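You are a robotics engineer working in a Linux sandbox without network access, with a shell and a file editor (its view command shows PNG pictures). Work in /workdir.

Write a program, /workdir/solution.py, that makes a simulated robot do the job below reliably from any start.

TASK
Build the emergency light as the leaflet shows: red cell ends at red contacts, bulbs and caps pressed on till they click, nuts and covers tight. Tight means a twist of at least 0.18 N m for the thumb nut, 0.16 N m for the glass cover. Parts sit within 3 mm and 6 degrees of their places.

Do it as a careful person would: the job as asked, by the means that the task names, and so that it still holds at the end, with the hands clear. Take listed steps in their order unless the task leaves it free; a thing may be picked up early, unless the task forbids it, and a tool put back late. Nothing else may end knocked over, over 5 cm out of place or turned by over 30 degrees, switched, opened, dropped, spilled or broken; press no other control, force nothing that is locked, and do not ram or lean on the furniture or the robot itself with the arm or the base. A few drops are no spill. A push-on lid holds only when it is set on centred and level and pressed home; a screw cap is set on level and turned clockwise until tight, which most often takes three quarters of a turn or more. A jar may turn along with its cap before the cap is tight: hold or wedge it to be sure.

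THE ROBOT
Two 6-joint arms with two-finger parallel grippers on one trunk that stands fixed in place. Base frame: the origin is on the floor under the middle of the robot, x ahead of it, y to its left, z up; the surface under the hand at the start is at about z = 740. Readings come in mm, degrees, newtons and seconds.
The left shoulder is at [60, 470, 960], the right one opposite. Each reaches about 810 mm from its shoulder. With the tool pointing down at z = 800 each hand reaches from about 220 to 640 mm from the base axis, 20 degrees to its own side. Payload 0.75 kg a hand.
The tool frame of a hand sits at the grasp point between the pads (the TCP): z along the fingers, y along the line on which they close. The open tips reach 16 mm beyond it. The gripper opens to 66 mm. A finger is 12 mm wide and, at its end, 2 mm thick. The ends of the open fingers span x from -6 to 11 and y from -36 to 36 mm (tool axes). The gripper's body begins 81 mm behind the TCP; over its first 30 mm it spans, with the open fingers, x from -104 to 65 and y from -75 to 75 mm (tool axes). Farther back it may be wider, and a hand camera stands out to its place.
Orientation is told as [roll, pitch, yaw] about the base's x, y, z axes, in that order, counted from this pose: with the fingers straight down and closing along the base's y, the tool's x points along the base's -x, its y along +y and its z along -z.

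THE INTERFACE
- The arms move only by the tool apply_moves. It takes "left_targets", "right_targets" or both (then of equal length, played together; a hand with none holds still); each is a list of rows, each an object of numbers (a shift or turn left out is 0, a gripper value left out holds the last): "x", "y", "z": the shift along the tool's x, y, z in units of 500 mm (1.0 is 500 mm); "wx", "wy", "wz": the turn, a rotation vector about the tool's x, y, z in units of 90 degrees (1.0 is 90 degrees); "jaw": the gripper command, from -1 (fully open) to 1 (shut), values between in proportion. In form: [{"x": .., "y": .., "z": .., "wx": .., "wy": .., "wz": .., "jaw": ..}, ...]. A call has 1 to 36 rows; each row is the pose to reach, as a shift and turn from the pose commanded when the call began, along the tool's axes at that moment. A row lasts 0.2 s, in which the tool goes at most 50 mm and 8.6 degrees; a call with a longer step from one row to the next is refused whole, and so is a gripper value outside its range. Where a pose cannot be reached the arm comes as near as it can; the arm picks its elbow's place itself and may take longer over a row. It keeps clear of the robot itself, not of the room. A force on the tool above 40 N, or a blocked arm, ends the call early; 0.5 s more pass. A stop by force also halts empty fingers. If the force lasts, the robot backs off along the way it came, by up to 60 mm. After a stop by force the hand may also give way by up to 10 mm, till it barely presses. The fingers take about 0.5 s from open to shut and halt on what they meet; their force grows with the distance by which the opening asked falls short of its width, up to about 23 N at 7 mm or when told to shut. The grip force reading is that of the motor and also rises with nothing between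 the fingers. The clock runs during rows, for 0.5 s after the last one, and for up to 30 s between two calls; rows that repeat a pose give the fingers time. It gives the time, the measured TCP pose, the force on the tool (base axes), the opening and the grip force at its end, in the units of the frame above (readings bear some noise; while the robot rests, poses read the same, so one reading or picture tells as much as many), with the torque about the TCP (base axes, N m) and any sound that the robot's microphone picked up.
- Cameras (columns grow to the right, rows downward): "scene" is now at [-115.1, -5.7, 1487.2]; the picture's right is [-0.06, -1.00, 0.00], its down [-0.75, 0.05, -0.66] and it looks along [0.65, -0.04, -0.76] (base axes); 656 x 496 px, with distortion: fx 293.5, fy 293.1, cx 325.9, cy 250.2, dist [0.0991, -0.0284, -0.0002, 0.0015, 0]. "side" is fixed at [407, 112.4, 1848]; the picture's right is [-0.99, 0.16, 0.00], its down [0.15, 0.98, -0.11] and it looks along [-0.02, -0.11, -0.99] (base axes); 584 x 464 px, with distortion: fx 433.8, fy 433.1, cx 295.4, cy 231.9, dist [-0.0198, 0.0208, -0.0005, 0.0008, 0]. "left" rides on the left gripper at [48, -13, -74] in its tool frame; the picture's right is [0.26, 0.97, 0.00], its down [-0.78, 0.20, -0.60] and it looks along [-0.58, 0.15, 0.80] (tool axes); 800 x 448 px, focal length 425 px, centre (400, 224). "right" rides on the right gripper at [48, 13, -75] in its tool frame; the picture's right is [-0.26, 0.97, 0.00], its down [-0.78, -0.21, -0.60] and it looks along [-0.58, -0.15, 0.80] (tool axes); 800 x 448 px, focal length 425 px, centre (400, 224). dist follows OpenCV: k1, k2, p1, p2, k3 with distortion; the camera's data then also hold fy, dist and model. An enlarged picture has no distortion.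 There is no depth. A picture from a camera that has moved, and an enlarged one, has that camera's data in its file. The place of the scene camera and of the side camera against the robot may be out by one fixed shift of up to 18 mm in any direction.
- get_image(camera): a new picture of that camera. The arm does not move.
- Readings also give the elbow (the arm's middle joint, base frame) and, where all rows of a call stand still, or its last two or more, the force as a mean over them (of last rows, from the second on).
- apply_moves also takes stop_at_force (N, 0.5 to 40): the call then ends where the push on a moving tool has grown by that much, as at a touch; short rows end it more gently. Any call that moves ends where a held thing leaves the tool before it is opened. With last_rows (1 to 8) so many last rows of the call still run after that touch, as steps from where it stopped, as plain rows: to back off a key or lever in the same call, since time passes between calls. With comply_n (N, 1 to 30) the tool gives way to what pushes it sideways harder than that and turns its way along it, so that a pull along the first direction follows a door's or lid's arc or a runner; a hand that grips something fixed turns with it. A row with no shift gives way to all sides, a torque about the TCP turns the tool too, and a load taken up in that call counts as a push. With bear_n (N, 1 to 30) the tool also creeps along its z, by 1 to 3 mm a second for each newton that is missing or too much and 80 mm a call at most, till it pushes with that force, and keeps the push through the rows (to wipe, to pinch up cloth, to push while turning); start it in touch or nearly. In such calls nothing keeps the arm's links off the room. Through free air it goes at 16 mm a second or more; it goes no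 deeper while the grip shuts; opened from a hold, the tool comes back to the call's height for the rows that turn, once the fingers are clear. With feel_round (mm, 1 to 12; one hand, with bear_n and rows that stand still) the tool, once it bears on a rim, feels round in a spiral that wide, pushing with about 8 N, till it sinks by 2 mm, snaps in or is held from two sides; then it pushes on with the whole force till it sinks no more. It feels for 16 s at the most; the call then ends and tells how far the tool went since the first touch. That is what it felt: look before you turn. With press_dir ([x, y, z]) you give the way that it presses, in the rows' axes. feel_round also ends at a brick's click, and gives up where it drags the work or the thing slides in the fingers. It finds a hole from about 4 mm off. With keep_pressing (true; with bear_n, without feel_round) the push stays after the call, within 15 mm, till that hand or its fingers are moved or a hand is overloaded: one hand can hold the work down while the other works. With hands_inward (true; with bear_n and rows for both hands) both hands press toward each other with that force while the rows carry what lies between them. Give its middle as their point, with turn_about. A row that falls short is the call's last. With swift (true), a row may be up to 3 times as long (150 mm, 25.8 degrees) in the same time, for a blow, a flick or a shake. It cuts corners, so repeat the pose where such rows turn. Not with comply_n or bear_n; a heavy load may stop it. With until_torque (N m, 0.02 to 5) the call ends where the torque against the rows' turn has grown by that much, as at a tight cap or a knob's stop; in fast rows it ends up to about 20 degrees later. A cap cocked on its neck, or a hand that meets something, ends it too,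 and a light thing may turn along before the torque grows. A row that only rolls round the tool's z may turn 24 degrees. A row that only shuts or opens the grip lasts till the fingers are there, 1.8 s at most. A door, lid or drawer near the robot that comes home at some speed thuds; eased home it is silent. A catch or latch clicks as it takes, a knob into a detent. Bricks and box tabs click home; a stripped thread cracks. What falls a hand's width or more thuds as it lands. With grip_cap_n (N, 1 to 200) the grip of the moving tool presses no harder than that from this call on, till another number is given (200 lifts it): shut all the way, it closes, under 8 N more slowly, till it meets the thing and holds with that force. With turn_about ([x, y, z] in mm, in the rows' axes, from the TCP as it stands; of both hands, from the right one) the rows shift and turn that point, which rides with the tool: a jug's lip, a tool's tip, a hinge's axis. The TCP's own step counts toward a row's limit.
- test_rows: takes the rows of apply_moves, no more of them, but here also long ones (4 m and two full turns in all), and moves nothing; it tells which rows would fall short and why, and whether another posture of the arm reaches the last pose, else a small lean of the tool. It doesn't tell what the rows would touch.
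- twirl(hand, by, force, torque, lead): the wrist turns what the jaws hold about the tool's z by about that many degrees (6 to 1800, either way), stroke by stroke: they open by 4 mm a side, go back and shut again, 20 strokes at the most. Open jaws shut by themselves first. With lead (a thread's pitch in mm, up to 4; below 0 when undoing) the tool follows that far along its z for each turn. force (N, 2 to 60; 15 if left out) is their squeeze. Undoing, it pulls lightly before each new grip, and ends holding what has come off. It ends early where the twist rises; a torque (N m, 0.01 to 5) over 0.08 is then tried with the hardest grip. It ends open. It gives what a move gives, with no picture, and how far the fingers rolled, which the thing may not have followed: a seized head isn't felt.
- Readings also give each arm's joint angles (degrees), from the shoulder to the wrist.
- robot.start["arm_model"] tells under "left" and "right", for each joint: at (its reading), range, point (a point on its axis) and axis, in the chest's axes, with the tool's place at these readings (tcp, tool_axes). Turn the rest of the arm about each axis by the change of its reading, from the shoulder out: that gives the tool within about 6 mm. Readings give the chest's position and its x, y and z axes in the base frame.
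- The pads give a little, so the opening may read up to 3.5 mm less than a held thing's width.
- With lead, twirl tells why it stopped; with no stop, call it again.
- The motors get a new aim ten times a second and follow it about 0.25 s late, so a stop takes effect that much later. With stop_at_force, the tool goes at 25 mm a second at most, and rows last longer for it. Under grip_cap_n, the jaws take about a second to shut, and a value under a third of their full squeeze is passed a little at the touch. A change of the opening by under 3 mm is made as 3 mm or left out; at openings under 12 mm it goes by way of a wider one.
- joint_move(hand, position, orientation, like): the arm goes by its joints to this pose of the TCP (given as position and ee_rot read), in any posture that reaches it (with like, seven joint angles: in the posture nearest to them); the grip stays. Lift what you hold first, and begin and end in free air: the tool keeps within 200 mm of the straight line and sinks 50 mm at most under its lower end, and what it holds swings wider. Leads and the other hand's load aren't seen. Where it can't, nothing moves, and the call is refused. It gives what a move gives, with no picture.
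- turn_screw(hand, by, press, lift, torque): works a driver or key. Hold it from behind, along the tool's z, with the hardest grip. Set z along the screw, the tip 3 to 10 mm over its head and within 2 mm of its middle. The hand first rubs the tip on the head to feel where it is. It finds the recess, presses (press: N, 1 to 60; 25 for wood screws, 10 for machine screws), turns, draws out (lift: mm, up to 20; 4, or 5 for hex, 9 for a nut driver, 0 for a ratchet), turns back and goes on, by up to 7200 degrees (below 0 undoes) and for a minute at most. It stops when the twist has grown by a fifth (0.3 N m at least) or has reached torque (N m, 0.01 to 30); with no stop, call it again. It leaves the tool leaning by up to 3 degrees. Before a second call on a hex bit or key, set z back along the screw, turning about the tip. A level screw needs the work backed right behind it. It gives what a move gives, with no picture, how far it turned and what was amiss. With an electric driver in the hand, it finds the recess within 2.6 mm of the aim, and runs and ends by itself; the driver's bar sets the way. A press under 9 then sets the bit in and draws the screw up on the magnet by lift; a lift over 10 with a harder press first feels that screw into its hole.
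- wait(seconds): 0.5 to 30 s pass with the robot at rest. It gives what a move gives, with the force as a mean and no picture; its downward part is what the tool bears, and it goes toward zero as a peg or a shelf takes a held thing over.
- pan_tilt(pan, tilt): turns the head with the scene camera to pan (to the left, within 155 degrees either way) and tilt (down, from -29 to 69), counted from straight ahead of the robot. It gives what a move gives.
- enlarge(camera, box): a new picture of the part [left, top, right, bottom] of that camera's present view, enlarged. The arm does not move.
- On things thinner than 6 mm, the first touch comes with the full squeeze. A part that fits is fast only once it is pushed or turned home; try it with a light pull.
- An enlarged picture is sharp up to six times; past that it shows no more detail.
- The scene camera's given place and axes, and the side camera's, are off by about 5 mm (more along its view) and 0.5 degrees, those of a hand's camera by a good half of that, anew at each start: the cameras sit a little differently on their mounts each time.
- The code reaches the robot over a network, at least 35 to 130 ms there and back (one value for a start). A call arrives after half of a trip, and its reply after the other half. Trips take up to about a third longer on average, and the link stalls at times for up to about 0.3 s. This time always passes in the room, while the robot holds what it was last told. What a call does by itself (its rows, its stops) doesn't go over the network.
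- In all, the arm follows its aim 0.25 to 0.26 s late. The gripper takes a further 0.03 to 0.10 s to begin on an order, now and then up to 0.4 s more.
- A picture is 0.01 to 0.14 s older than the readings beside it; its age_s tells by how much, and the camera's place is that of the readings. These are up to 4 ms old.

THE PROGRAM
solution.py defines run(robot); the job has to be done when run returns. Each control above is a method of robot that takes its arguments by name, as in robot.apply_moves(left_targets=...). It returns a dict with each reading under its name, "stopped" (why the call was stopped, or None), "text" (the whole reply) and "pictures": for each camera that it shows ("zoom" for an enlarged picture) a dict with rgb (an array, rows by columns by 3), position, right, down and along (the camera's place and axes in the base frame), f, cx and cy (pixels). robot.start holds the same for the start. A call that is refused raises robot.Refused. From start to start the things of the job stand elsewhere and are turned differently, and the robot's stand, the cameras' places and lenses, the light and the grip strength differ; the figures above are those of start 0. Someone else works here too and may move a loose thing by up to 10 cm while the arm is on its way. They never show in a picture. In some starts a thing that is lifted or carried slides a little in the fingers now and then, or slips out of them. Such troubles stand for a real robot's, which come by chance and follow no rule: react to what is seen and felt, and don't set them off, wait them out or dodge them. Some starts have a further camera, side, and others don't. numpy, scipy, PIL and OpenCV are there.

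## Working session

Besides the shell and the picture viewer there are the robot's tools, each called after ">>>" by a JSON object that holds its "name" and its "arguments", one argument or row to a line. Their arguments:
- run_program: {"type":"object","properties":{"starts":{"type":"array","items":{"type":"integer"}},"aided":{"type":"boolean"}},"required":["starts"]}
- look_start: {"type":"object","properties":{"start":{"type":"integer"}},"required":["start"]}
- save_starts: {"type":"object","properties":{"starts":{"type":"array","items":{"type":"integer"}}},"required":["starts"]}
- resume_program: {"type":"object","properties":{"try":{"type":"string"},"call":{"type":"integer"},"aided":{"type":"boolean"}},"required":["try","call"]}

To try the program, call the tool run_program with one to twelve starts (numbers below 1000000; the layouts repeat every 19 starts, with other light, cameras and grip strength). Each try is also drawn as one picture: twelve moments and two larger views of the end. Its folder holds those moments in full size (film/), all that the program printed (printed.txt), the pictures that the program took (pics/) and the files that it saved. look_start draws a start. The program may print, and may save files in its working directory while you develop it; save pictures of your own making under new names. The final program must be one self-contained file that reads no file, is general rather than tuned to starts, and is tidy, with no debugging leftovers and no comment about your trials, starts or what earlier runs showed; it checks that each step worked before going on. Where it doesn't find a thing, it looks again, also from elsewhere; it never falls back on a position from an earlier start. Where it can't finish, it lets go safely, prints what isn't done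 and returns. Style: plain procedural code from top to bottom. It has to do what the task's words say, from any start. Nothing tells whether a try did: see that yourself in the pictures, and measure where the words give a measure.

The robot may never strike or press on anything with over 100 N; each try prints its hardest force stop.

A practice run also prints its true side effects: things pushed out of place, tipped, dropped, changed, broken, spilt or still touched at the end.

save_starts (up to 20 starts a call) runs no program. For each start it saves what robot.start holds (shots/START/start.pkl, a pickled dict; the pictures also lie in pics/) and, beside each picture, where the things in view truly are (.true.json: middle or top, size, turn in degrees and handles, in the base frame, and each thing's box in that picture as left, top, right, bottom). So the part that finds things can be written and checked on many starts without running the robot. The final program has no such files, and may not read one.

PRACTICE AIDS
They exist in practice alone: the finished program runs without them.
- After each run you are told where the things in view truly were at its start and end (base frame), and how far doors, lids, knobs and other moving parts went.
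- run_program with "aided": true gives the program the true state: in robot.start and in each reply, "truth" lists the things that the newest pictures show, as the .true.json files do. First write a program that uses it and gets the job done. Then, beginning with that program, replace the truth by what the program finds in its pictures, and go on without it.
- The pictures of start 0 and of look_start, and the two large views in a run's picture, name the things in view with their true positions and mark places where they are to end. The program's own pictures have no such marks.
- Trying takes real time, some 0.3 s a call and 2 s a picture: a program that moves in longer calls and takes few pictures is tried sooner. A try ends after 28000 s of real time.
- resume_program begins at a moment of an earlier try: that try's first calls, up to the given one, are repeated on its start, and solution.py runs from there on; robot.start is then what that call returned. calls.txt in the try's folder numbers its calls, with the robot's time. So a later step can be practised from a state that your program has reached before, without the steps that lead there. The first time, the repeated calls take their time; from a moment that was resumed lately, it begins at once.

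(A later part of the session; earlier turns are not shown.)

```bash
cd /workdir; cat dev/p7*.py
```

```text
# ---------------------------------------------------------------- choosing grips and ways

ORDER = ('cell', 'surge module', 'mains terminal', 'charger module', 'front plate', 'thumb nut',
         'green cap', 'red cap', 'bulb', 'reflector', 'glass cover')
PAD = np.array([2.5, 0.0, 11.0])
GRIP_HEIGHT = {'cell': 9, 'charger module': 16, 'surge module': 14, 'mains terminal': 12, 'thumb nut': 11,
               'green cap': 9, 'red cap': 9, 'bulb': 18, 'reflector': 24, 'glass cover': 16, 'front plate': 11, 'housing': 35}
PITCH = {'thumb nut': 1.0, 'glass cover': 2.0}
CLICKING = ('green cap', 'red cap', 'bulb')
TOPPLING = CLICKING + tuple(PITCH)
LIFT = 42.0


def seats(name):
    """The places of a kind of thing, in the housing's frame."""
    if name == 'cell':
        return [level(x, 0, FLOOR_Z - 1.2, 90 if i % 2 == 0 else -90) for i, x in enumerate(CELL_X)]
    if name in POCKETS:
        return [level(*POCKETS[name][:2], FLOOR_Z)]
    if name in ('green cap', 'red cap'):
        return [level(0, PEG_Y if name == 'green cap' else -PEG_Y, WALL_Z + BLOCK_Z)]
    if name == 'front plate':
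        return [level(0, 0, WALL_Z)]
    return [level((STUD_X if name == 'thumb nut' else LAMP_X) * side, 0, WALL_Z + PLATE_Z) for side in (-1, 1)]


def free_seats(name):
    filled = [thing['seat'][:3, 3] for thing in built() if thing['kind'] == name]
    return [seat for seat in seats(name) if all(np.linalg.norm(seat[:3, 3] - place) > 5 for place in filled)]


def seat_pose(seat, height=0.0):
    return shifted(things_of('housing')[0]['pose'] @ seat, height * UP)


def grips(name, upright=False, lean=0):
    """The ways to hold a kind of thing, the most upright first: each with its cost, its width and the tool's pose on the thing.

    A thing that has to be tipped over is best held at a lean to its own axis.
    """
    kind = KINDS[name]
    widths = {'front plate': (24, 99), 'housing': (99, 4)}.get(name, [2 * half for half in kind['half']])
    places = {'housing': [(x, y) for x in (0, -35, 35, -70, 70) for y in (-58, 58)], 'cell': [(0, 0), (-9, 0), (9, 0)],
              'charger module': [(0, 0), (0, -20), (0, 20)]}.get(name, [(0, 0)])
    for off in [0] if upright else sorted(range(-48, 49, 8), key=abs):
        for tilt, (x, y), yaw in product(sorted({off + lean, off - lean}), places, (0, 180, 90, 270) if kind['fold'] else (0,)):
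            width, R, pad = widths[yaw % 180 == 0], attitude(yaw, tilt), PAD * (not upright, 1, 1)
            z = GRIP_HEIGHT[name] + 0.04 * min(abs(tilt), 180 - abs(tilt))
            if width < 60:
                yield dict(cost=(off / 20) ** 2 + abs(off) / 40 + (abs(x) / 100 if name == 'housing' else np.hypot(x, y) / 6), width=width,
                           pose=frame(R, (x, y, z if abs(tilt) < 100 else kind['height'] - z) - R @ pad))


def turned(T, yaws):
    return [T @ level(0, 0, 0, yaw) for yaw in yaws]


def alike(name, T):
    """The poses in which a thing looks as it does in this one."""
    return turned(T, range(0, 360, KINDS[name]['fold'] or 15))


def hover_over(T, name):
    """Where the hand looks at a thing before it takes it: with the fingertips clear of its top, and both its ends in view."""
    back, aside = KINDS[name]['height'] - GRIP_HEIGHT[name] + 28, np.clip(max(KINDS[name]['half']) - 20, 0, 15)
    return shifted(T, (UP - T[:3, 2]) / (1 - T[2, 2]) * back + T[:3, 0] * (aside, aside, 0))


def strain(hand, T, heavy=False):
    """A cost for the posture, which is endless out of reach.

    A stretched arm or a straight wrist moves badly, the more so under load. A pose in which a step has failed is shunned too.
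    """
    if not reachable(hand, T):
        return np.inf
    q = joints_for(hand, T)
    straight = max((70 if heavy else 52) - q[2], 0) / 9
    stretch = max(q[1] - 60, 0) / 6 + straight + max(straight - 0.5, 0) ** 2
    near_trunk = max(150 - carry(T, (-110, 0, -120))[0], 0) / 30
    apart = [(np.linalg.norm((carry(T, PAD) - carry(other, PAD))[:2]), np.sum(T[:3, :3] * other[:3, :3])) for other in world['failed']]
    tried = sum(1.5 * (distance < 5) + (distance < 25 and trace > 2.9) for distance, trace in apart)
    return stretch + 4 * abs(T[2, 1]) + abs(q[3]) / 60 + max(q[4] - 105, 28 - q[4], 0) / 12 + (q[5] / 150) ** 2 + near_trunk + tried


def best_stance(hand, thing, options):
    """The cheapest of options = [(cost, tool pose, gap)] that the hand can reach, with room for it there and above."""
    best = (np.inf, None, None)
    for cost, T, gap in sorted(((cost + strain(hand, T, reach_of(thing) > 100), T, gap) for cost, T, gap in options), key=lambda option: option[0]):
        if cost >= best[0]:
            break
        above = [shifted(T, LIFT * UP), hover_over(T, thing['kind'])]
        cost += max(strain(hand, pose) for pose in above) / 10
        if cost < best[0]:
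            room = min(hand_clearance(pose, gap, [thing]) for pose in [T, shifted(T, 0.4 * LIFT * UP)] + above)
            if room > 0.8 and cost + max(8 - room, 0) / 4 < best[0]:
                best = (cost + max(8 - room, 0) / 4, T, gap)
    return best


def penned(thing):
    """Whether something else than bare table lies beside a thing, as when a cell is between the pegs of its rack."""
    room, across = world['room'], KINDS[thing['kind']]['half'][1] + 12
    return room['table'][pixels_at(room['plan'], carry(thing['pose'], [(x, y, 0) for x in (-8, 0, 8) for y in (-across, across)]))].mean() < 0.4


def pick_stance(hand, thing, grip):
    """The fingers may close on an oblong thing askew; they then turn it straight, if it is free to turn."""
    if not KINDS[thing['kind']]['fold']:
        return best_stance(hand, thing, [(0, T @ grip['pose'], min(grip['width'] + 14, 66)) for T in alike(thing['kind'], thing['pose'])])
    most = {'cell': 50, 'charger module': 40, 'front plate': 0, 'housing': 0}.get(thing['kind'], 20)
    skews, weight, options = range(-most, most + 1, 10), 1 + 3 * penned(thing), []
    for skew, T in zip(skews, turned(thing['pose'], skews)):
        gaps = (gap for gap in np.arange(grip['width'] + 12, 67, 4)
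                if not skew or distance_to(*body(thing), carry(T @ grip['pose'], finger_skin(gap))) > 4.5)
        options += [(weight * (abs(skew) / 8 + (skew / 30) ** 2), T @ grip['pose'], gap) for gap in islice(gaps, 1)]
    return best_stance(hand, thing, options)


def place_stance(hand, thing, grip, goals):
    return best_stance(hand, thing, [(0, T @ grip['pose'], min(grip['width'] + 7, 66)) for T in goals])


def cheapest(plans):
    return min(plans, key=lambda plan: plan['cost'], default=dict(cost=np.inf))


def plan_carry(hand, thing, goals, upright=False):
    """The best way for one hand to take a thing and put it in one of the goal poses; its cost is endless if there is none."""
    best = dict(cost=np.inf)
    for grip in grips(thing['kind'], upright, 8 * round((slant(thing['pose']) + slant(goals[0])) / 16)):
        if best['cost'] <= grip['cost']:
            continue
        place_cost, place, _ = place_stance(hand, thing, grip, goals)
        if grip['cost'] + place_cost < best['cost']:
            pick_cost, pick, gap = pick_stance(hand, thing, grip)
            if grip['cost'] + place_cost + pick_cost < best['cost']:
                best = dict(cost=grip['cost'] + place_cost + pick_cost, hand=hand, thing=thing, width=grip['width'], grip=grip['pose'],
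                            pick=pick, gap=gap, goal=place @ inverse(grip['pose']))
    return best


def least_cost(name, stance, upright=False):
    """The lowest cost of a stance over all grips."""
    best = np.inf
    for grip in grips(name, upright):
        if grip['cost'] < best:
            best = min(best, grip['cost'] + stance(grip)[0])
    return best


def seat_costs(name, goals):
    """How well each hand reaches the best of the goal poses."""
    thing = loose(name)[0]
    return {hand: least_cost(name, lambda grip: place_stance(hand, thing, grip, goals), name in PITCH) for hand in HANDS}


def free_spots(thing, giver, taker):
    """Places on the bare table with room round them, those that both hands reach most easily first."""
    room = world['room']
    free = room['bare'] & ~covered(room['plan'], [other for other in world['things'] if other is not thing])
    spots = np.array([(x, y, TABLE_Z) for x in range(240, 600, 10) for y in range(-500, 600, 10)])
    spare = cv2.distanceTransform(free.astype(np.uint8), cv2.DIST_L2, 3)[pixels_at(room['plan'], spots)] - reach_of(thing)
    far = [np.linalg.norm((spots - SHOULDER[hand])[:, :2], axis=1) for hand in (giver, taker)]
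    cost = (np.maximum(far[0] - 520, 0) / 60) ** 2 + (np.maximum(far[1] - 510, 0) / (25 if thing['kind'] in PITCH else 50)) ** 2
    cost += np.maximum(30 - spare, 0) / 15 + np.maximum(300 - spots[:, 0], 0) / 40 + np.linalg.norm(spots - thing['pose'][:3, 3], axis=1) / 2000
    chosen = []
    for spot in spots[spare > 4][np.argsort(cost[spare > 4])]:
        if len(chosen) < 10 and all(np.linalg.norm(spot - other) > 35 for other in chosen):
            chosen.append(spot)
    return chosen


def plan_relay(name, goals):
    """The best way to set a thing down at a spot from which a hand can take it to one of the goals."""
    places = seat_costs(name, goals)
    picks = [(least_cost(name, lambda grip: pick_stance(hand, thing, grip)), hand, thing) for hand in HANDS for thing in loose(name)]
    pairs = sorted(((cost + places[taker], giver, taker, thing) for cost, giver, thing in picks for taker in HANDS), key=lambda pair: pair[0])
    best = dict(cost=np.inf)
    for least, giver, taker, thing in pairs:
        for spot in free_spots(thing, giver, taker):
            if best['cost'] <= least + 2.5:
                break
            for pose in turned(frame(p=spot), range(0, KINDS[name]['fold'] or 1, 30)):
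                onward = plan_carry(taker, dict(thing, pose=pose), goals, name in PITCH)['cost']
                if onward < best['cost']:
                    plan = plan_carry(giver, thing, alike(name, pose))
                    best = cheapest([best, dict(plan, cost=plan['cost'] + onward)])
    return dict(best, cost=best['cost'] + 3, relay=True)


def plan_righting(thing):
    """The best way to stand a toppled thing up on a free spot, or else to lay it on its side so that this can be done next."""
    kind = KINDS[thing['kind']]
    stands = [(hand, turned(frame(p=spot), range(0, 360, 15))) for hand in HANDS for spot in free_spots(thing, hand, hand)[:4]]
    best = cheapest(plan_carry(hand, thing, upright) for hand, upright in stands)
    for hand, upright in stands if best['cost'] > 12 and not kind['fold'] else []:
        for T in upright[::2]:
            lying = T @ frame(turn(y=90), (-kind['height'] / 2, 0, kind['half'][0]))
            plan = plan_carry(hand, thing, turned(lying, (0, 180)))
            if plan['cost'] + 8 < best['cost']:
                best = cheapest([best, dict(plan, cost=plan['cost'] + 8 + plan_carry(hand, dict(thing, pose=lying), upright)['cost'])])
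    return dict(best, relay=True)


def plan_clearing(name):
    """The best way to move another part aside that stands too close to a thing of this kind for the fingers to get in."""
    near = [other for other in world['things'] if 'seat' not in other and other['kind'] != 'front plate' and not other.get('relayed')
            and any(other is not thing and distance_to(*body(other), carry(thing['pose'], foot_of(thing)) + 12 * UP) < 25 for thing in loose(name))]
    return dict(cheapest(plan_carry(hand, other, turned(frame(p=spot), range(0, 360, 15)))
                         for other in near for hand in HANDS for spot in free_spots(other, hand, hand)[:3]), relay=True)


def overreach(hand, points):
    """By how many steps of 30 mm the points lie beyond the easy reach of the upright hand."""
    return np.maximum(np.linalg.norm((points - SHOULDER[hand])[..., :2], axis=-1) - 548, 0) / 30


def awkwardness(name, shifts):
    """For each shift of the housing: how badly the hands would then reach the free seats, the next ones above all."""
    total = 0
    for rank, kind in enumerate(ORDER[ORDER.index(name):]):
        weight = (2 if rank == 0 else 1) * (0.25 if ORDER.index(name) <= ORDER.index('thumb nut') < ORDER.index(kind) else 1)
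        fetch = [min([(overreach(hand, thing['pose'][:3, 3]) / 2) ** 2 for thing in loose(kind)] + [2]) for hand in HANDS]
        for seat in free_seats(kind):
            over = np.array([overreach(hand, seat_pose(seat)[:3, 3] + shifts) for hand in HANDS])
            total += weight * (((over.T / 2) ** 2 + fetch).min(1) + (kind in PITCH or kind in CLICKING) * 1.5 * over.min(0) ** 2)
    return total


def overhang(thing):
    """How far a thing has to be drawn away from the robot before it can rise past the edge of its platform."""
    return max(PLATFORM_X + 8 - carry(thing['pose'], foot_of(thing))[:, 0].min(), 0)


def slides_freely(shift):
    """Whether the housing has room all along a shift, and leaves room to lift the plate."""
    rim = np.array([(x, y) for x in np.linspace(-115, 115, 24) for y in (-60, 60)] + [(x, y) for x in (-115, 115) for y in np.linspace(-60, 60, 13)]
                   + [(x, y) for x in (-142, -128, 128, 142) for y in (-12, 0, 12)])
    length = np.linalg.norm(shift)
    ways = [(shift * share, min(0.2 * length * share - 5, 7)) for share in np.linspace(1, 0, int(length / 12) + 2)[1:-1]]
    ends = [(shift, 7)] + [(shift - (overhang(plate), 0, 0), 5) for plate in loose('front plate')]
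    return all(clearance(carry(seat_pose(np.eye(4)), [(x, y, z) for x, y in rim + margin * np.sign(rim) for z in (5, 14)]) + way, built()) > 4
               for way, margin in ends + ways)


def plan_shift(name, worth):
    """The best way to slide the housing towards the hands, if it gains that much."""
    base = support()
    shifts = np.array([(x, y, 0) for x in range(-160, 41, 10) for y in range(-240, 241, 10) if np.hypot(x, y) > 35])
    costs = awkwardness(name, shifts) + np.linalg.norm(shifts, axis=1) / 100
    for i in np.argsort(costs)[:np.sum(costs < awkwardness(name, np.zeros((1, 3))) - worth)]:
        if slides_freely(shifts[i]):
            pulling = [hand for hand in HANDS if (SHOULDER[hand] - base['pose'][:3, 3]) @ shifts[i] > 0]
            plan = cheapest(plan_carry(hand, base, [shifted(base['pose'], shifts[i])]) for hand in pulling)
            if plan['cost'] < 14:
                return plan
    return dict(cost=np.inf)


def fingertip(R):
    """The point of the fingertips that bears on a top when the tool is turned like this."""
    return np.array([2.6 - np.clip(42 * R[2, 0], -5.9, 5.9), 0, 16])


def top_of(kind):
    return min(kind['solids'][:, 4].max(), kind['height'] + 1)


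def plan_touch(thing, gap):
    """The hand and the pose in which its fingertips stand on a thing's top, as upright as can be."""
    kind = KINDS[thing['kind']]
    top, yaws = thing['pose'][:3, 3] + top_of(kind) * UP, range(0, 360, 90 if kind['fold'] else 15)
    attitudes = [(tilt, attitude(heading(thing['pose']) + yaw, tilt)) for tilt in range(-40, 41, 8) for yaw in yaws]
    options = [(abs(tilt) / 10, frame(R, top - R @ fingertip(R)), gap) for tilt, R in attitudes]
    stances = [(*best_stance(hand, thing, options), hand) for hand in HANDS]
    _, T, _, hand = min(stances, key=lambda stance: stance[0] + np.linalg.norm(tool(stance[3])[:3, 3] - top) / 800)
    if T is None:
        raise Trouble(f"no hand reaches the top of the {thing['kind']}")
    return hand, T
```

```bash
cd /workdir; cat dev/p8*.py
```

```text
# ---------------------------------------------------------------- taking and placing

# Heights of a thing's foot over its seat: where it is clear of all, where it meets its guides, and where it comes to rest.
HEIGHTS = {'cell': (48, 15.6, 0), 'surge module': (48, 4, 0), 'mains terminal': (48, 4, 0), 'charger module': (48, 4, 0),
           'front plate': (35, 16, 0), 'thumb nut': (35, 12, 6), 'green cap': (30, 6, 1), 'red cap': (30, 6, 1),
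           'bulb': (40, 7, 1.5), 'reflector': (42, 10, 0), 'glass cover': (50, 10, 5)}
TIGHT = {'thumb nut': 0.18, 'glass cover': 0.16}
# How far a thing may seem to lie beside or above its seat, and how much of its edges has to show there.
LEEWAY = {'cell': (4, 4, 0.8), 'front plate': (15, 5.5, 0.6), 'reflector': (2.5, 2, 0.65)}
# Ways in which a thing may have moved in the fingers: millimetres across the camera's view, and degrees of swing.
SLIPS = [(across, 0) for across in (0, -3.5, 3.5, -7, 7)] + [(across, swing) for swing in (9, -9, 18, -18, 27, -27) for across in (0, -4, 4)]


def locate(view, thing, doubt, rise):
    """Fits a thing that stands so many millimetres beside and above its noted place, at most; gives its pose and the share of edges found."""
    kind, others = KINDS[thing['kind']], neighbours(thing, world['things'])
    sightline = thing['pose'][:3, 3] + 0.7 * kind['height'] * UP - view['T'][:3, 3]
    reach = doubt * view['f'] / np.linalg.norm(sightline)
    yaws = (0,) if not kind['fold'] else (-7, 0, 7, 180) if thing['kind'] == 'cell' else (-4, 0, 4)
    tries = [shift_search(view, kind['solids'], T @ kind['model'], others, reach, reach / 16) for T in turned(thing['pose'], yaws)]
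    guess, fits = max(tries, key=lambda found: found[0])[1], []
    for depth in (0, -0.5, 0.5, -1, 1):
        start = shifted(guess, depth * rise * sightline / np.linalg.norm(sightline))
        T, quality, _ = fit([dict(view, plain=0.6)], kind['solids'], start, others, (8, 8, 0.4 * rise, 0.5, 0.5, 8), (12, 8, 5, 3))
        fits.append((T @ inverse(kind['model']), quality))
    return max(fits, key=lambda found: found[1] - 0.18 * abs(found[0][2, 3] - thing['pose'][2, 3]) / rise)


def held_pose(hand):
    return tool(hand) @ arms[hand]['grip']


def holding(hand):
    """The opening of the fingers tells whether the thing is still between them."""
    return -5 < opening(hand) - arms[hand]['plan']['width'] < 3


def check_hold(hand):
    if not holding(hand):
        raise Trouble(f"the {hand} hand has no proper hold of the {arms[hand]['held']['kind']}")


def grain(view):
    """The directions of the edges in a view, whichever of their sides is the brighter."""
    smooth = cv2.GaussianBlur(view['tint'], (0, 0), 1.2)
    dx, dy = (cv2.Sobel(smooth, cv2.CV_32F, *order, scale=0.125) for order in ((1, 0), (0, 1)))
    return np.stack([(dx * dx - dy * dy).sum(2), (2 * dx * dy).sum(2)], -1) / ((dx * dx + dy * dy).sum(2, keepdims=True) + 0.001)


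def imprint(view, thing):
    """The grain of a held thing alone, without a border of 12 pixels."""
    solids, T = body(thing)
    own, fingers = np.zeros((2,) + view['rgb'].shape[:2], np.uint8)
    cv2.fillConvexPoly(own, cv2.convexHull(project(view, carry(T, outline(solids, (0, 0, 0), 5)[0])).astype(np.int32)), 1)
    for hull in view['blind']:
        cv2.fillConvexPoly(fingers, hull.astype(np.int32), 1)
    return (grain(view) * (cv2.dilate(own, np.ones((7, 7))) > cv2.dilate(fingers, np.ones((9, 9))))[..., None])[12:-12, 12:-12]


def resemblance(view, earlier):
    """How well a view repeats an earlier imprint, and how many pixels from where it was."""
    if earlier is None:
        return 0.0, 0
    match = cv2.matchTemplate(grain(view), earlier, cv2.TM_CCORR) / max(np.sum(earlier ** 2), 50)
    return match.max(), np.abs(np.array(np.unravel_index(match.argmax(), match.shape)) - 12).max()


def check_grip(hand, view):
    """Fits the held thing to a view of the hand's camera, and notes how it sits in the fingers; it may have slid or swung in them.

    Gives the share of its edges that were found.
    """
    check_hold(hand)
    arm, thing, fits = arms[hand], arms[hand]['held'], []
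    thing['pose'], model = held_pose(hand), KINDS[thing['kind']]['model']
    likeness, offset = resemblance(view, arm['imprint'])
    if likeness > 0.7 and offset < 2:
        return likeness
    near = dict(view, T=camera_mount(hand), plain=0.6)
    others = [(solids, inverse(tool(hand)) @ T) for solids, T in neighbours(thing, world['things'])]
    spread, reaches = ((3, 2, 3, 3, 5, 3), (30, 20, 12, 8, 5, 3)) if reach_of(thing) > 100 else ((3, 1.5, 3, 1.5, 2.5, 1.5), (12, 8, 5, 3))
    narrow = likeness > 0.7 or thing['kind'].endswith('cap') and overlap(thing, support())
    for across, swing in SLIPS[:1] if narrow else SLIPS:
        for depth in (0,) if narrow else (0, -4, 4, 8):
            moved = frame(turn(y=swing), PAD + turn(y=-30) @ (across, 0, depth)) @ frame(p=-PAD)
            T, quality, _ = fit([near], body(thing)[0], moved @ arm['grip'] @ model, others, spread, reaches, spacing=3.0)
            change = gap_between(frame(p=-PAD) @ T @ inverse(arm['grip'] @ model) @ frame(p=PAD), np.eye(4))
            fits.append((quality - 0.02 * np.linalg.norm(change[:3]) - 0.004 * np.linalg.norm(change[3:]), quality, T @ inverse(model)))
        score, quality, grip = max(fits, key=lambda found: found[0])
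        if score > 0.78 - 0.003 * len(fits):
            break
    note('in hand', quality, gap_between(grip, arm['grip']), opening(hand), len(fits), likeness, offset)
    if quality > 0.55:
        arm['grip'] = grip
    thing['pose'] = held_pose(hand)
    arm['imprint'] = imprint(view, thing) if quality > 0.65 else None
    return quality


def swing_of(hand):
    """By how many degrees the held thing has turned in the fingers."""
    return np.linalg.norm(turn_of(arms[hand]['grip'][:3, :3] @ arms[hand]['plan']['grip'][:3, :3]))


def check_work(hand, view):
    """Fits the housing, or the plate once it covers the housing, to a hand's view. It may have turned under the hand."""
    base = support()
    prior = levelled(base['pose'], TABLE_Z + base['seat'][2, 3])
    pose, quality = refit([view], base, world['things'], (6, 6, 2, 0.6, 0.6, 3), (16, 10, 6, 3), prior=prior)
    if quality < 0.6:
        pose, quality = max((pose, quality), find_work(view, tool(hand)[:3, 3], range(-20, 21, 4), 50), key=lambda found: found[1])
    note('work', quality, gap_between(pose, base['pose']))
    if quality < 0.45:
        raise Trouble('the housing is not where it was')
    move_work(pose)


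def look_at_work(hand):
    """One picture tells both where the housing is and how the thing sits in the fingers."""
    view = hand_view(hand)
    check_grip(hand, view)
    if swing_of(hand) > (7 if arms[hand]['held']['kind'] in PITCH else 20):
        raise Trouble(f"the {arms[hand]['held']['kind']} has turned in the fingers")
    if arms[hand]['held']['kind'] != 'front plate':
        check_work(hand, view)


def rise(hand, height=LIFT):
    slide(hand, within_reach(hand, shifted(tool(hand), height * UP)))


def feel_ground(hand, T, z):
    """Lowers the open fingers past a pose till they stand on the ground; gives by how much it lies above the height z."""
    slide(hand, shifted(T, -8.5 * UP), stride=5, free=False)
    above = carry(tool(hand), finger_skin(opening(hand)))[:, 2].min() - z
    note('ground', above, np.array(world['reading'][hand + '_wrist_force']))
    relax(hand)
    return above


def take(plan, T):
    """Lowers the open fingers round a thing and closes them on it."""
    hand, thing, name = plan['hand'], plan['thing'], plan['thing']['kind']
    above = shifted(T, (KINDS[name]['height'] - GRIP_HEIGHT[name] + 12) * UP)
    slide(hand, above, plan['gap'])
    settle(hand, above, 2.0, 2)
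    if name.endswith('cap') and slant(thing['pose']) < 9:
        T = shifted(T, feel_ground(hand, T, thing['pose'][2, 3]) * UP)
    slide(hand, T)
    settle(hand, T, 1.8, 2)
    miss = gap_between(tool(hand), T)
    if np.linalg.norm(miss[:3]) > 5:
        raise Trouble(f'the fingers do not get round the {name}')
    set_jaws(hand, 0)
    note('closed', opening(hand), plan['width'], miss, world['reading'][hand + '_gripper_force'])
    grip = frame(p=(inverse(tool(hand)) @ T)[:3, 3] * (1, 0, 1)) @ inverse(plan['grip'])
    arms[hand].update(held=thing, grip=grip, plan=plan, imprint=None, origin=levelled(tool(hand) @ grip, thing['pose'][2, 3]))
    check_hold(hand)


def hover(hand, T, name, gap):
    """Brings a hand over the pose that it is to take up, and gives its view."""
    make_way(hand)
    go(hand, hover_over(T, name), gap)
    return hand_view(hand)


def grasp(plan):
    """Looks at a thing from close by and closes the fingers on it. Gives False if it lies so differently that a new plan is due."""
    thing, name, noted = plan['thing'], plan['thing']['kind'], plan['thing']['pose']
    view = hover(plan['hand'], plan['pick'], name, min(plan['gap'] + 20, 66))
    if 'seat' in thing:
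        check_work(plan['hand'], view)
    else:
        pose, quality = locate(view, thing, 18, 10 if thing.get('astray') or name in ('cell', 'front plate', 'glass cover') else 4)
        note('hover', name, quality, gap_between(pose, noted))
        if quality < 0.5:
            forget(thing)
            raise Trouble(f'the {name} is not where it was')
        thing['pose'] = levelled(pose)
    change = gap_between(thing['pose'], noted)
    if np.linalg.norm(change[:2]) > 9 or abs(change[5]) > 15:
        return False
    take(plan, thing['pose'] @ inverse(noted) @ plan['pick'])
    return True


def lift_off(hand):
    """Lifts the held thing; one that lies under the edge of the robot's platform is drawn out first."""
    arm = arms[hand]
    outward = np.array([overhang(arm['held']), 0, 0])
    if outward.any():
        rise(hand, 10)
        slide(hand, shifted(tool(hand), outward))
        arm['origin'] = shifted(arm['origin'], outward)
    rise(hand)
    askew = check_grip(hand, hand_view(hand)) < 0.4 or swing_of(hand) > (7 if arm['held']['kind'] in PITCH else 12)
    if askew and 'relay' not in arm['plan']:
        raise Trouble(f"the {arm['held']['kind']} has turned in the fingers")


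def release(hand):
    """Opens the fingers a little and lifts them off the thing."""
    arm = arms[hand]
    thing, arm['held'] = arm['held'], None
    thing['pose'] = tool(hand) @ arm['grip']
    relax(hand)
    set_jaws(hand, min(max(arm['plan']['width'], opening(hand)) + 7, 66))
    rise(hand, KINDS[thing['kind']]['height'] - GRIP_HEIGHT[thing['kind']] + 30)


def carry_to(hand, pose, **options):
    slide(hand, pose @ inverse(arms[hand]['grip']), **options)


def set_down(hand, pose):
    """Sets the held thing down on the table, or where it came from."""
    thing = arms[hand]['held']
    go(hand, within_reach(hand, shifted(pose, 35 * UP) @ inverse(arms[hand]['grip'])))
    check_grip(hand, hand_view(hand))
    carry_to(hand, shifted(pose, 7 * UP))
    carry_to(hand, shifted(pose, -1.5 * UP), stride=5, free=False)
    note('down', gap_between(held_pose(hand), pose))
    release(hand)
    thing['pose'] = levelled(thing['pose'], pose[2, 3])


def seated(hand, seat):
    """Whether the held thing is down in its seat. A module, whose height is gauged afterwards, gets more benefit of the doubt with each try."""
    thing = arms[hand]['held']
    miss = gap_between(held_pose(hand), seat_pose(seat, HEIGHTS[thing['kind']][2]))
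    return miss[2] < 2.2 + 0.3 * min(thing['tries'], 4) * (thing['kind'] in POCKETS) and np.linalg.norm(miss[:2]) < 5


def press_home(hand, clicks):
    """Presses the held cap or bulb down, harder each time, till there is one more click than so many; tells whether it came."""
    q, start = joints(hand), tool(hand)
    for force in (7, 12, 17, 22)[:4 if arms[hand]['held']['kind'] == 'bulb' else 3]:
        if world['clicks'] == clicks and np.linalg.norm(gap_between(tool(hand), start)[:3]) < 5:
            bear_down(hand, q, arms[hand]['grip'][:3, 3], force)
            note('press', force, gap_between(tool(hand), start)[:3], np.array(world['reading'][hand + '_wrist_force']), world['clicks'] > clicks)
    return world['clicks'] > clicks


def set_in(hand, seat):
    """Lowers the held thing into its seat. If it stops on an edge, it is lifted and aimed anew, a little farther aside each time.

    A thing that cannot slip off a narrow peg also feels its way.
    """
    thing, name, clicks = arms[hand]['held'], arms[hand]['held']['kind'], world['clicks']
    clear, entry, rest = HEIGHTS[name]
    go(hand, seat_pose(seat, clear) @ inverse(arms[hand]['grip']))
    look_at_work(hand)
    settle(hand, seat_pose(seat, clear - 5) @ inverse(arms[hand]['grip']), 4.0, 1)
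    carry_to(hand, seat_pose(seat, entry + 5))
    inward = (SHOULDER[hand] - seat_pose(seat)[:3, 3]) @ seat_pose(seat)[:3, :3] * (1, 1, 0)
    for attempt in range(12):
        look_at_work(hand)
        tries = thing['tries'] = thing.get('tries', -1) + 1
        aside = 0.7 * (tries % 12) ** 0.5 * turn(z=137.5 * (tries - 1))
        aim = shifted(seat, (0.5 * np.eye(3) + aside) @ inward / np.linalg.norm(inward))
        settle(hand, seat_pose(aim, entry + 3) @ inverse(arms[hand]['grip']), 1.7 if attempt == 0 else 1.0, 2)
        before = gap_between(held_pose(hand), seat_pose(seat))
        carry_to(hand, seat_pose(aim, rest - 2.5), stride=5, free=False)
        note('in', attempt, before, gap_between(held_pose(hand), seat_pose(seat)), np.array(world['reading'][hand + '_wrist_force']))
        if attempt % 3 == 2 and reach_of(thing) > 14 and not seated(hand, seat):
            play(hand, [arms[hand]['aim']] * 3, bear_n=6, feel_round=4, press_dir=(-tool(hand)[2, :3]).tolist())
            note('felt', gap_between(held_pose(hand), seat_pose(seat)))
        if world['clicks'] > clicks and name in CLICKING or seated(hand, seat) and (name not in CLICKING or press_home(hand, clicks)):
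            return
        relax(hand)
        carry_to(hand, seat_pose(seat, max(entry, gap_between(held_pose(hand), seat_pose(seat))[2]) + 5))
    raise Trouble(f'the {name} does not go into its place')


def twist(hand):
    """The clockwise torque that the wrist keeps up, from three readings."""
    readings = [world['reading']] + [ask('wait', seconds=0.5) for _ in range(2)]
    return np.mean([reading[hand + '_torque'][2] for reading in readings])


def roll_left(hand):
    return 160 + SIDE[hand] * arms[hand]['aim'][5]


def grip_anew(hand, thing, back):
    """Opens the fingers, rolls them back and closes them again on the axis of a nut or cover."""
    set_jaws(hand, min(arms[hand]['plan']['width'] + 12, 66))
    roll(hand, -back, 23)
    check_work(hand, hand_view(hand))
    pose = seat_pose(thing['seat'], thing['thread'])
    settle(hand, level(*pose[:3, 3], heading(held_pose(hand))) @ inverse(arms[hand]['grip']), 2.0, 2)
    set_jaws(hand, 0)
    check_hold(hand)


def tighten(hand, wanted):
    """Turns on by small steps till the wrist keeps up that torque; gives the most that it was.

    The fingers may slip over a facet of the grip before they find their best hold on the next one.
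    """
    twists = [0.0]
    while twists[-1] < wanted and len(twists) < 13 and roll_left(hand) > 0 and opening(hand) > arms[hand]['plan']['width'] - 2.5:
        roll(hand, 5 if twists[-1] < 0.15 else 3, 5)
        twists.append(twist(hand))
    note('twists', np.array(twists) * 100, opening(hand))
    return max(twists)


def spin(hand, thing):
    """One stroke down the thread, slow near its end. It ends where the twist grows: at the thread's end, or at a jam, which is undone."""
    before, pitch = joints(hand)[5], PITCH[thing['kind']]
    by, step = (roll_left(hand), 18) if thing['thread'] > pitch + 0.5 else (min(roll_left(hand), 210), 6)
    stiff = roll(hand, by, step, pitch * by / 360, until_torque=0.1)['stopped'] or world['reading'][hand + '_torque'][2] > 0.13
    thing['thread'] = max(thing['thread'] - pitch * abs(joints(hand)[5] - before) / 360, 0)
    note('stroke', joints(hand)[5], thing['thread'], gap_between(held_pose(hand), seat_pose(thing['seat']))[:5], world['reading'][hand + '_torque'][2], bool(stiff))
    check_hold(hand)
    if gap_between(held_pose(hand), seat_pose(thing['seat']))[2] > HEIGHTS[thing['kind']][2] + 4.8:
        del thing['seat']
        raise Trouble(f"the {thing['kind']} has missed its thread")
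    thing['snug'] = bool(stiff) and thing['thread'] < 1.8
    if stiff:
        relax(hand)
    if stiff and not thing['snug']:
        back = min(320 - roll_left(hand), 180)
        roll(hand, -back, 18)
        thing['thread'] += pitch * back / 360


def screw_on(hand, thing):
    """Turns the held nut or cover down its thread stroke by stroke, till the wrist's torque shows that it is tight."""
    name = thing['kind']
    relax(hand)
    for stroke in range(int(1.2 * HEIGHTS[name][2] / PITCH[name]) + 10):
        if thing['snug']:
            grip_anew(hand, thing, max(130 - roll_left(hand), 10))
            most = tighten(hand, TIGHT[name] + 0.1)
            thing.update(fast=most > TIGHT[name] + 0.06, snug=most > 0.13)
            if thing['fast']:
                return
        else:
            if stroke:
                grip_anew(hand, thing, 320 - roll_left(hand))
            spin(hand, thing)
    if not thing['snug']:
        del thing['seat']
    raise Trouble(f'the {name} does not get tight')


def unseat(thing, pose, why):
    """Notes that a thing has missed its seat, so that it is taken up again."""
    del thing['seat']
    thing.update(pose=levelled(pose), astray=True, relayed=False)
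    raise Trouble(f"the {thing['kind']} {why}")


def gauge(thing):
    """Sets the fingertips on the top of a thing in its seat; gives by how much the top stands too high."""
    hand, T = plan_touch(thing, 14)
    on_thing = inverse(thing['pose']) @ T
    check_work(hand, hover(hand, T, thing['kind'], 50))
    T = thing['pose'] @ on_thing
    slide(hand, shifted(T, 14 * UP), 14)
    slide(hand, shifted(T, 7 * UP))
    settle(hand, shifted(T, 6 * UP), 1.3, 3)
    slide(hand, shifted(T, -2.5 * UP), stride=4, free=False)
    note('touch', hand, np.degrees(np.arccos(-T[2, 2])), gap_between(tool(hand), T), np.array(world['reading'][hand + '_wrist_force']))
    height = tool(hand)[2, 3] - T[2, 3]
    rise(hand, 30)
    return height


def check_seat(hand, thing, view):
    """Looks whether a thing sits in its place; if it doesn't, gives the pose in which it seems to lie."""
    if thing is not support():
        check_work(hand, view)
    pose, quality = locate(view, thing, 6, 10)
    miss, (beside, above, share) = gap_between(pose, thing['pose']), LEEWAY[thing['kind']]
    note('seen', thing['kind'], quality, miss)
    thing['sure'] = quality > share and np.linalg.norm(miss[:2]) < beside and miss[2] < above and np.linalg.norm(miss[3:]) < 4
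    return pose


def shift_work(plan):
    """Slides the housing over the table."""
    hand = plan['hand']
    if grasp(plan):
        tow(hand, shifted(tool(hand), (plan['goal'] - held_pose(hand))[:3, 3] * (1, 1, 0)))
        note('towed', gap_between(held_pose(hand), plan['goal']))
        release(hand)
        move_work(levelled(support()['pose'], TABLE_Z + support()['seat'][2, 3]))
        check_work(hand, hand_view(hand))
```

```bash
cd /workdir; cat dev/p9*.py dev/harness.py dev/full.py
```

```text
# ---------------------------------------------------------------- the job

def install(plan):
    """Brings the held thing to its seat, screws it on if it has a thread, and lets go."""
    hand, thing, name = plan['hand'], plan['thing'], plan['thing']['kind']
    seat = inverse(seat_pose(np.eye(4))) @ plan['goal']
    set_in(hand, seat)
    thing.update(seat=seat, thread=HEIGHTS[name][2], snug=False, fast=name not in TIGHT)
    if name in TIGHT:
        screw_on(hand, thing)
    release(hand)
    thing['pose'] = seat_pose(seat)
    if name in LEEWAY:
        check_seat(hand, thing, hand_view(hand))


def secure(thing):
    """Makes a thing fast that has been set in, and makes sure of its seat."""
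    name = thing['kind']
    if name in LEEWAY:
        hand, T = plan_touch(thing, 50)
        pose = check_seat(hand, thing, hover(hand, T, name, 50))
        if not thing['sure']:
            unseat(thing, pose, 'does not sit in its place')
    elif name in POCKETS:
        height = gauge(thing)
        if not -2 < height < 2.2:
            unseat(thing, shifted(thing['pose'], max(height, 0) * UP), 'does not stand in its pocket')
    elif not thing['fast']:
        plan = cheapest(plan_carry(hand, thing, alike(name, thing['pose']), True) for hand in HANDS)
        if plan['cost'] == np.inf:
            raise Trouble(f'no hand reaches the {name}')
        if grasp(dict(plan, pick=shifted(plan['pick'], thing['thread'] * UP))):
            screw_on(plan['hand'], thing)
            release(plan['hand'])
            thing['pose'] = seat_pose(thing['seat'])
    thing['sure'] = thing['fast']


def choose(name):
    """The next move for a kind of thing: to a seat or to a spot on the way there, a slide of the housing, or a move that makes room."""
    astray = bool(loose(name)[0].get('astray'))
    if slant(loose(name)[0]['pose']) > 9:
        return plan_righting(loose(name)[0])
    plan = plan_shift(name, 3.5) if world['slides'].count(name) < 2 and not astray else dict(cost=np.inf)
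    if plan['cost'] < np.inf:
        world['slides'].append(name)
        return dict(plan, shift=True)
    goals = [T for seat in free_seats(name) for T in alike(name, seat_pose(seat))]
    plan = cheapest(plan_carry(hand, thing, goals, name in PITCH) for hand in HANDS for thing in loose(name))
    plan['cost'] += 8 * astray
    if plan['cost'] > 7 and not plan.get('thing', {}).get('relayed'):
        plan = cheapest([plan, plan_relay(name, goals)])
    return plan if plan['cost'] < np.inf else plan_clearing(name)


def muster(name):
    """Makes sure that all things of a kind are found. One that has fitted the survey badly may be toppled, and gets a closer look."""
    for thing in loose(name):
        if name in TOPPLING and thing['score'] < 0.8 and not thing.get('examined'):
            forget(thing)
            examine(name, thing['pose'][:3, 3] + 20 * UP)
    while len(things_of(name)) < KINDS[name]['count']:
        search(name)


def advance(name):
    muster(name)
    plan = choose(name)
    if plan['cost'] == np.inf:
        raise Trouble(f'the hands find no way to bring a {name} to its place')
    hand = plan['hand']
    note('=====', name, hand, 'shift' if 'shift' in plan else 'relay' if 'relay' in plan else '', plan['cost'], np.degrees(np.arccos(-plan['grip'][2, 2])), plan['thing']['pose'][:2, 3], plan['goal'][:2, 3], joints_for(hand, plan['goal'] @ plan['grip']))
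    if name == 'front plate' and not ('shift' in plan or 'relay' in plan or plan['thing'].get('astray')):
        check_work(hand, hover(hand, plan['goal'] @ plan['grip'], name, 50))
        plan['goal'] = seat_pose(seats(name)[0])
    if 'shift' in plan:
        shift_work(plan)
    elif grasp(plan):
        lift_off(hand)
        if 'relay' in plan:
            set_down(hand, plan['goal'])
            if slant(plan['goal']) < 9:
                plan['thing'].update(relayed=True, astray=False)
        else:
            install(plan)


def free_hands():
    """Puts back what a hand still holds and lifts the hands clear."""
    for hand in HANDS:
        arm, thing = arms[hand], arms[hand]['held']
        if thing and 'seat' not in thing and holding(hand):
            rise(hand)
            set_down(hand, arm['origin'])
        elif thing:
            seated_still = 'seat' in thing and (opening(hand) > 10 or thing is support())
            release(hand)
            if seated_still:
                move_work(levelled(support()['pose'], TABLE_Z + support()['seat'][2, 3]))
            else:
                forget(thing)
        elif tool(hand)[2, 3] < 880:
            rise(hand)


def unsure(name):
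    return [thing for thing in things_of(name) if 'seat' in thing and not thing.get('sure')]


def complete(name):
    """Fills all seats of one kind; after a setback it frees the hands, looks the table over and tries again."""
    setbacks, trouble = 0, None
    for _ in range(40):
        try:
            if trouble:
                free_hands()
                survey()
                trouble = None
            if unsure(name):
                secure(unsure(name)[0])
            elif free_seats(name):
                advance(name)
            else:
                return
        except Trouble as error:
            setbacks, trouble = setbacks + 1, error
            world['failed'] += [tool(hand) for hand in HANDS]
            note('TROUBLE', trouble)
            if setbacks > 7:
                raise
            print(f'Trying again: {trouble}.')
    raise Trouble(f'the {name} keeps getting away')


def withdraw():
    """Lets go of everything and moves the hands clear."""
    for _ in range(4):
        try:
            free_hands()
            for hand in HANDS:
                park(hand)
            return
        except Trouble as trouble:
            print(f'Withdrawing: {trouble}.')


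def run(robot):
    wake(robot)
    try:
        get_bearings()
        for name in ORDER:
            if name in ('cell', 'thumb nut'):
                survey()
            complete(name)
        print('The emergency light is built.')
    except Trouble as trouble:
        missing = [name for name in ORDER if free_seats(name) or unsure(name)]
        print(f"Stopped: {trouble}. Not done: {', '.join(missing)}.")
    withdraw()

# ======== development harness
import json as _json, pickle as _pickle, time as _time
np.set_printoptions(precision=2, suppress=True, linewidth=200)
DEV = dict(n=0, tag='', t0=_time.time())
class Spy:
    def __init__(self, robot):
        self.robot, self.start, self.Refused = robot, robot.start, robot.Refused
    def __getattr__(self, name):
        def f(**kw):
            try:
                r = getattr(self.robot, name)(**kw)
            except self.Refused as e:
                open('log.jsonl', 'a').write(_json.dumps(dict(n=DEV['n'], name=name, refused=str(e)))+'\n'); raise
            DEV['n'] += 1
            if 'truth' in r: DEV['truth'] = r['truth']
            kw2 = {k: (dict(n=len(v), last=v[-1]) if k.endswith('_targets') else v) for k, v in kw.items()}
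            open('log.jsonl', 'a').write(_json.dumps(dict(n=DEV['n'], name=name, tag=DEV['tag'], kw=kw2, aim={h: arms[h].get('aim') for h in HANDS},
                r={k: v for k, v in r.items() if k not in ('pictures', 'truth')}), default=lambda o: np.asarray(o).tolist())+'\n')
            if name in ('get_image', 'enlarge'):
                p = r['pictures']['zoom' if name == 'enlarge' else kw['camera']]
                _pickle.dump(dict(p, rgb=cv2.imencode('.jpg', p['rgb'], [cv2.IMWRITE_JPEG_QUALITY, 97, cv2.IMWRITE_JPEG_SAMPLING_FACTOR, cv2.IMWRITE_JPEG_SAMPLING_FACTOR_444])[1], cam=kw['camera'], tag=DEV['tag'], truth=r.get('truth'), things=world.get('things'), arms={h: {k: v for k, v in arms[h].items()} for h in HANDS},
                    r={k: v for k, v in (r if 'left_position' in r else world['reading']).items() if k not in ('pictures', 'text', 'truth', 'arm_model')}), open(f"p{DEV['n']:04d}.pkl", 'wb'))
            return r
        return f
def _fmt(a):
    if isinstance(a, (float, np.floating)): return '%.2f' % a
    if isinstance(a, np.ndarray): return '[' + ' '.join('%.1f' % x for x in a.ravel()) + ']'
    if isinstance(a, (list, tuple)): return '(' + ' '.join(_fmt(x) for x in a) + ')'
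    return str(a)
def note(*a):
    open('notes.txt', 'a').write('%d t%.0f ' % (DEV['n'], world['reading']['time']) + ' '.join(_fmt(x) for x in a) + '\n')
def checkpoint(name):
    _pickle.dump((DEV['n'], {k: v for k, v in world.items() if k not in ('robot', 'reading')}, arms), open(f'state_{name}.pkl', 'wb')); note('CHECKPOINT', name)
def restore(robot, path):
    n, w, a = _pickle.load(open(path, 'rb')); DEV['n'] = n
    world.update(w); world.update(robot=Spy(robot), reading=robot.start)
    for h in HANDS: arms[h].update(a[h]); arms[h].setdefault('held', None)
    world.setdefault('clicks', 0); world.setdefault('slides', []); world.setdefault('misses', []); world.setdefault('failed', []); world.setdefault('scene', world.get('cam')); take_reading(robot.start)
def tell(hand, what=''):
    r = world['reading']; note(what, 'F', np.array(r[hand + '_wrist_force']), 'M', np.array(r[hand + '_torque']) * 100, 'gap', r[hand + '_finger_gap'], r['stopped'], '|', ' '.join(l for l in r['text'].split('\n') if not l.startswith(('left_', 'right_', 'left joints', 'right joints', 'time', 'chest', 'head')))[:260])
def truth_of(hand, thing):
    hand_view(hand); T = [t for t in DEV.get('truth') or [] if thing['kind'] in t['name']]; H = [t for t in DEV.get('truth') or [] if 'housing' in t['name']]
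    if T and H:
        t = min(T, key=lambda t: np.linalg.norm(np.array(t['centre']) - thing['pose'][:3, 3])); Hp = level(*H[0]['centre'][:2], 740, H[0]['yaw'])
        note('TRUTH', thing['kind'], carry(inverse(Hp), t['centre']), 'foot', t['foot_top_z'][0] - 740, t['foot_top_z'][1] - 740, 'yaw', t['yaw'] - H[0]['yaw'], 'tilt', t['tilt'])
def restore_at(robot, run, state, call):
    restore(robot, f'/workdir/runs/{run}/state_{state}.pkl'); DEV['n'] = call
    d = next(d for d in map(_json.loads, open(f'/workdir/runs/{run}/log.jsonl')) if d['n'] == call + 1)
    for h in HANDS: arms[h]['aim'] = np.array(d['aim'][h])
def restore_pic(robot, run, call):
    import glob
    p = _pickle.load(open([f for f in sorted(glob.glob(f'/workdir/runs/{run}/p*.pkl')) if int(f[-8:-4]) <= call][-1], 'rb'))
    restore_at(robot, run, p['tag'].split()[0], call); world['things'] = p['things']; DEV['tag'] = p['tag']; checkpoint(p['tag'].split()[0]); return p['tag']
def go_on(name, last=None):
    try:
        survey()
        for k in ORDER[ORDER.index(name):ORDER.index(last or ORDER[-1]) + 1]: complete(k)
    except Trouble as t: print('Stopped', t)
    withdraw(); note('END')
_run, _complete = run, complete
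def complete(name):
    checkpoint(name.split()[0]); DEV['tag']=name; _complete(name)
def run(robot):
    _run(Spy(robot)); note('END', _time.time()-DEV['t0'], _time.process_time())
```

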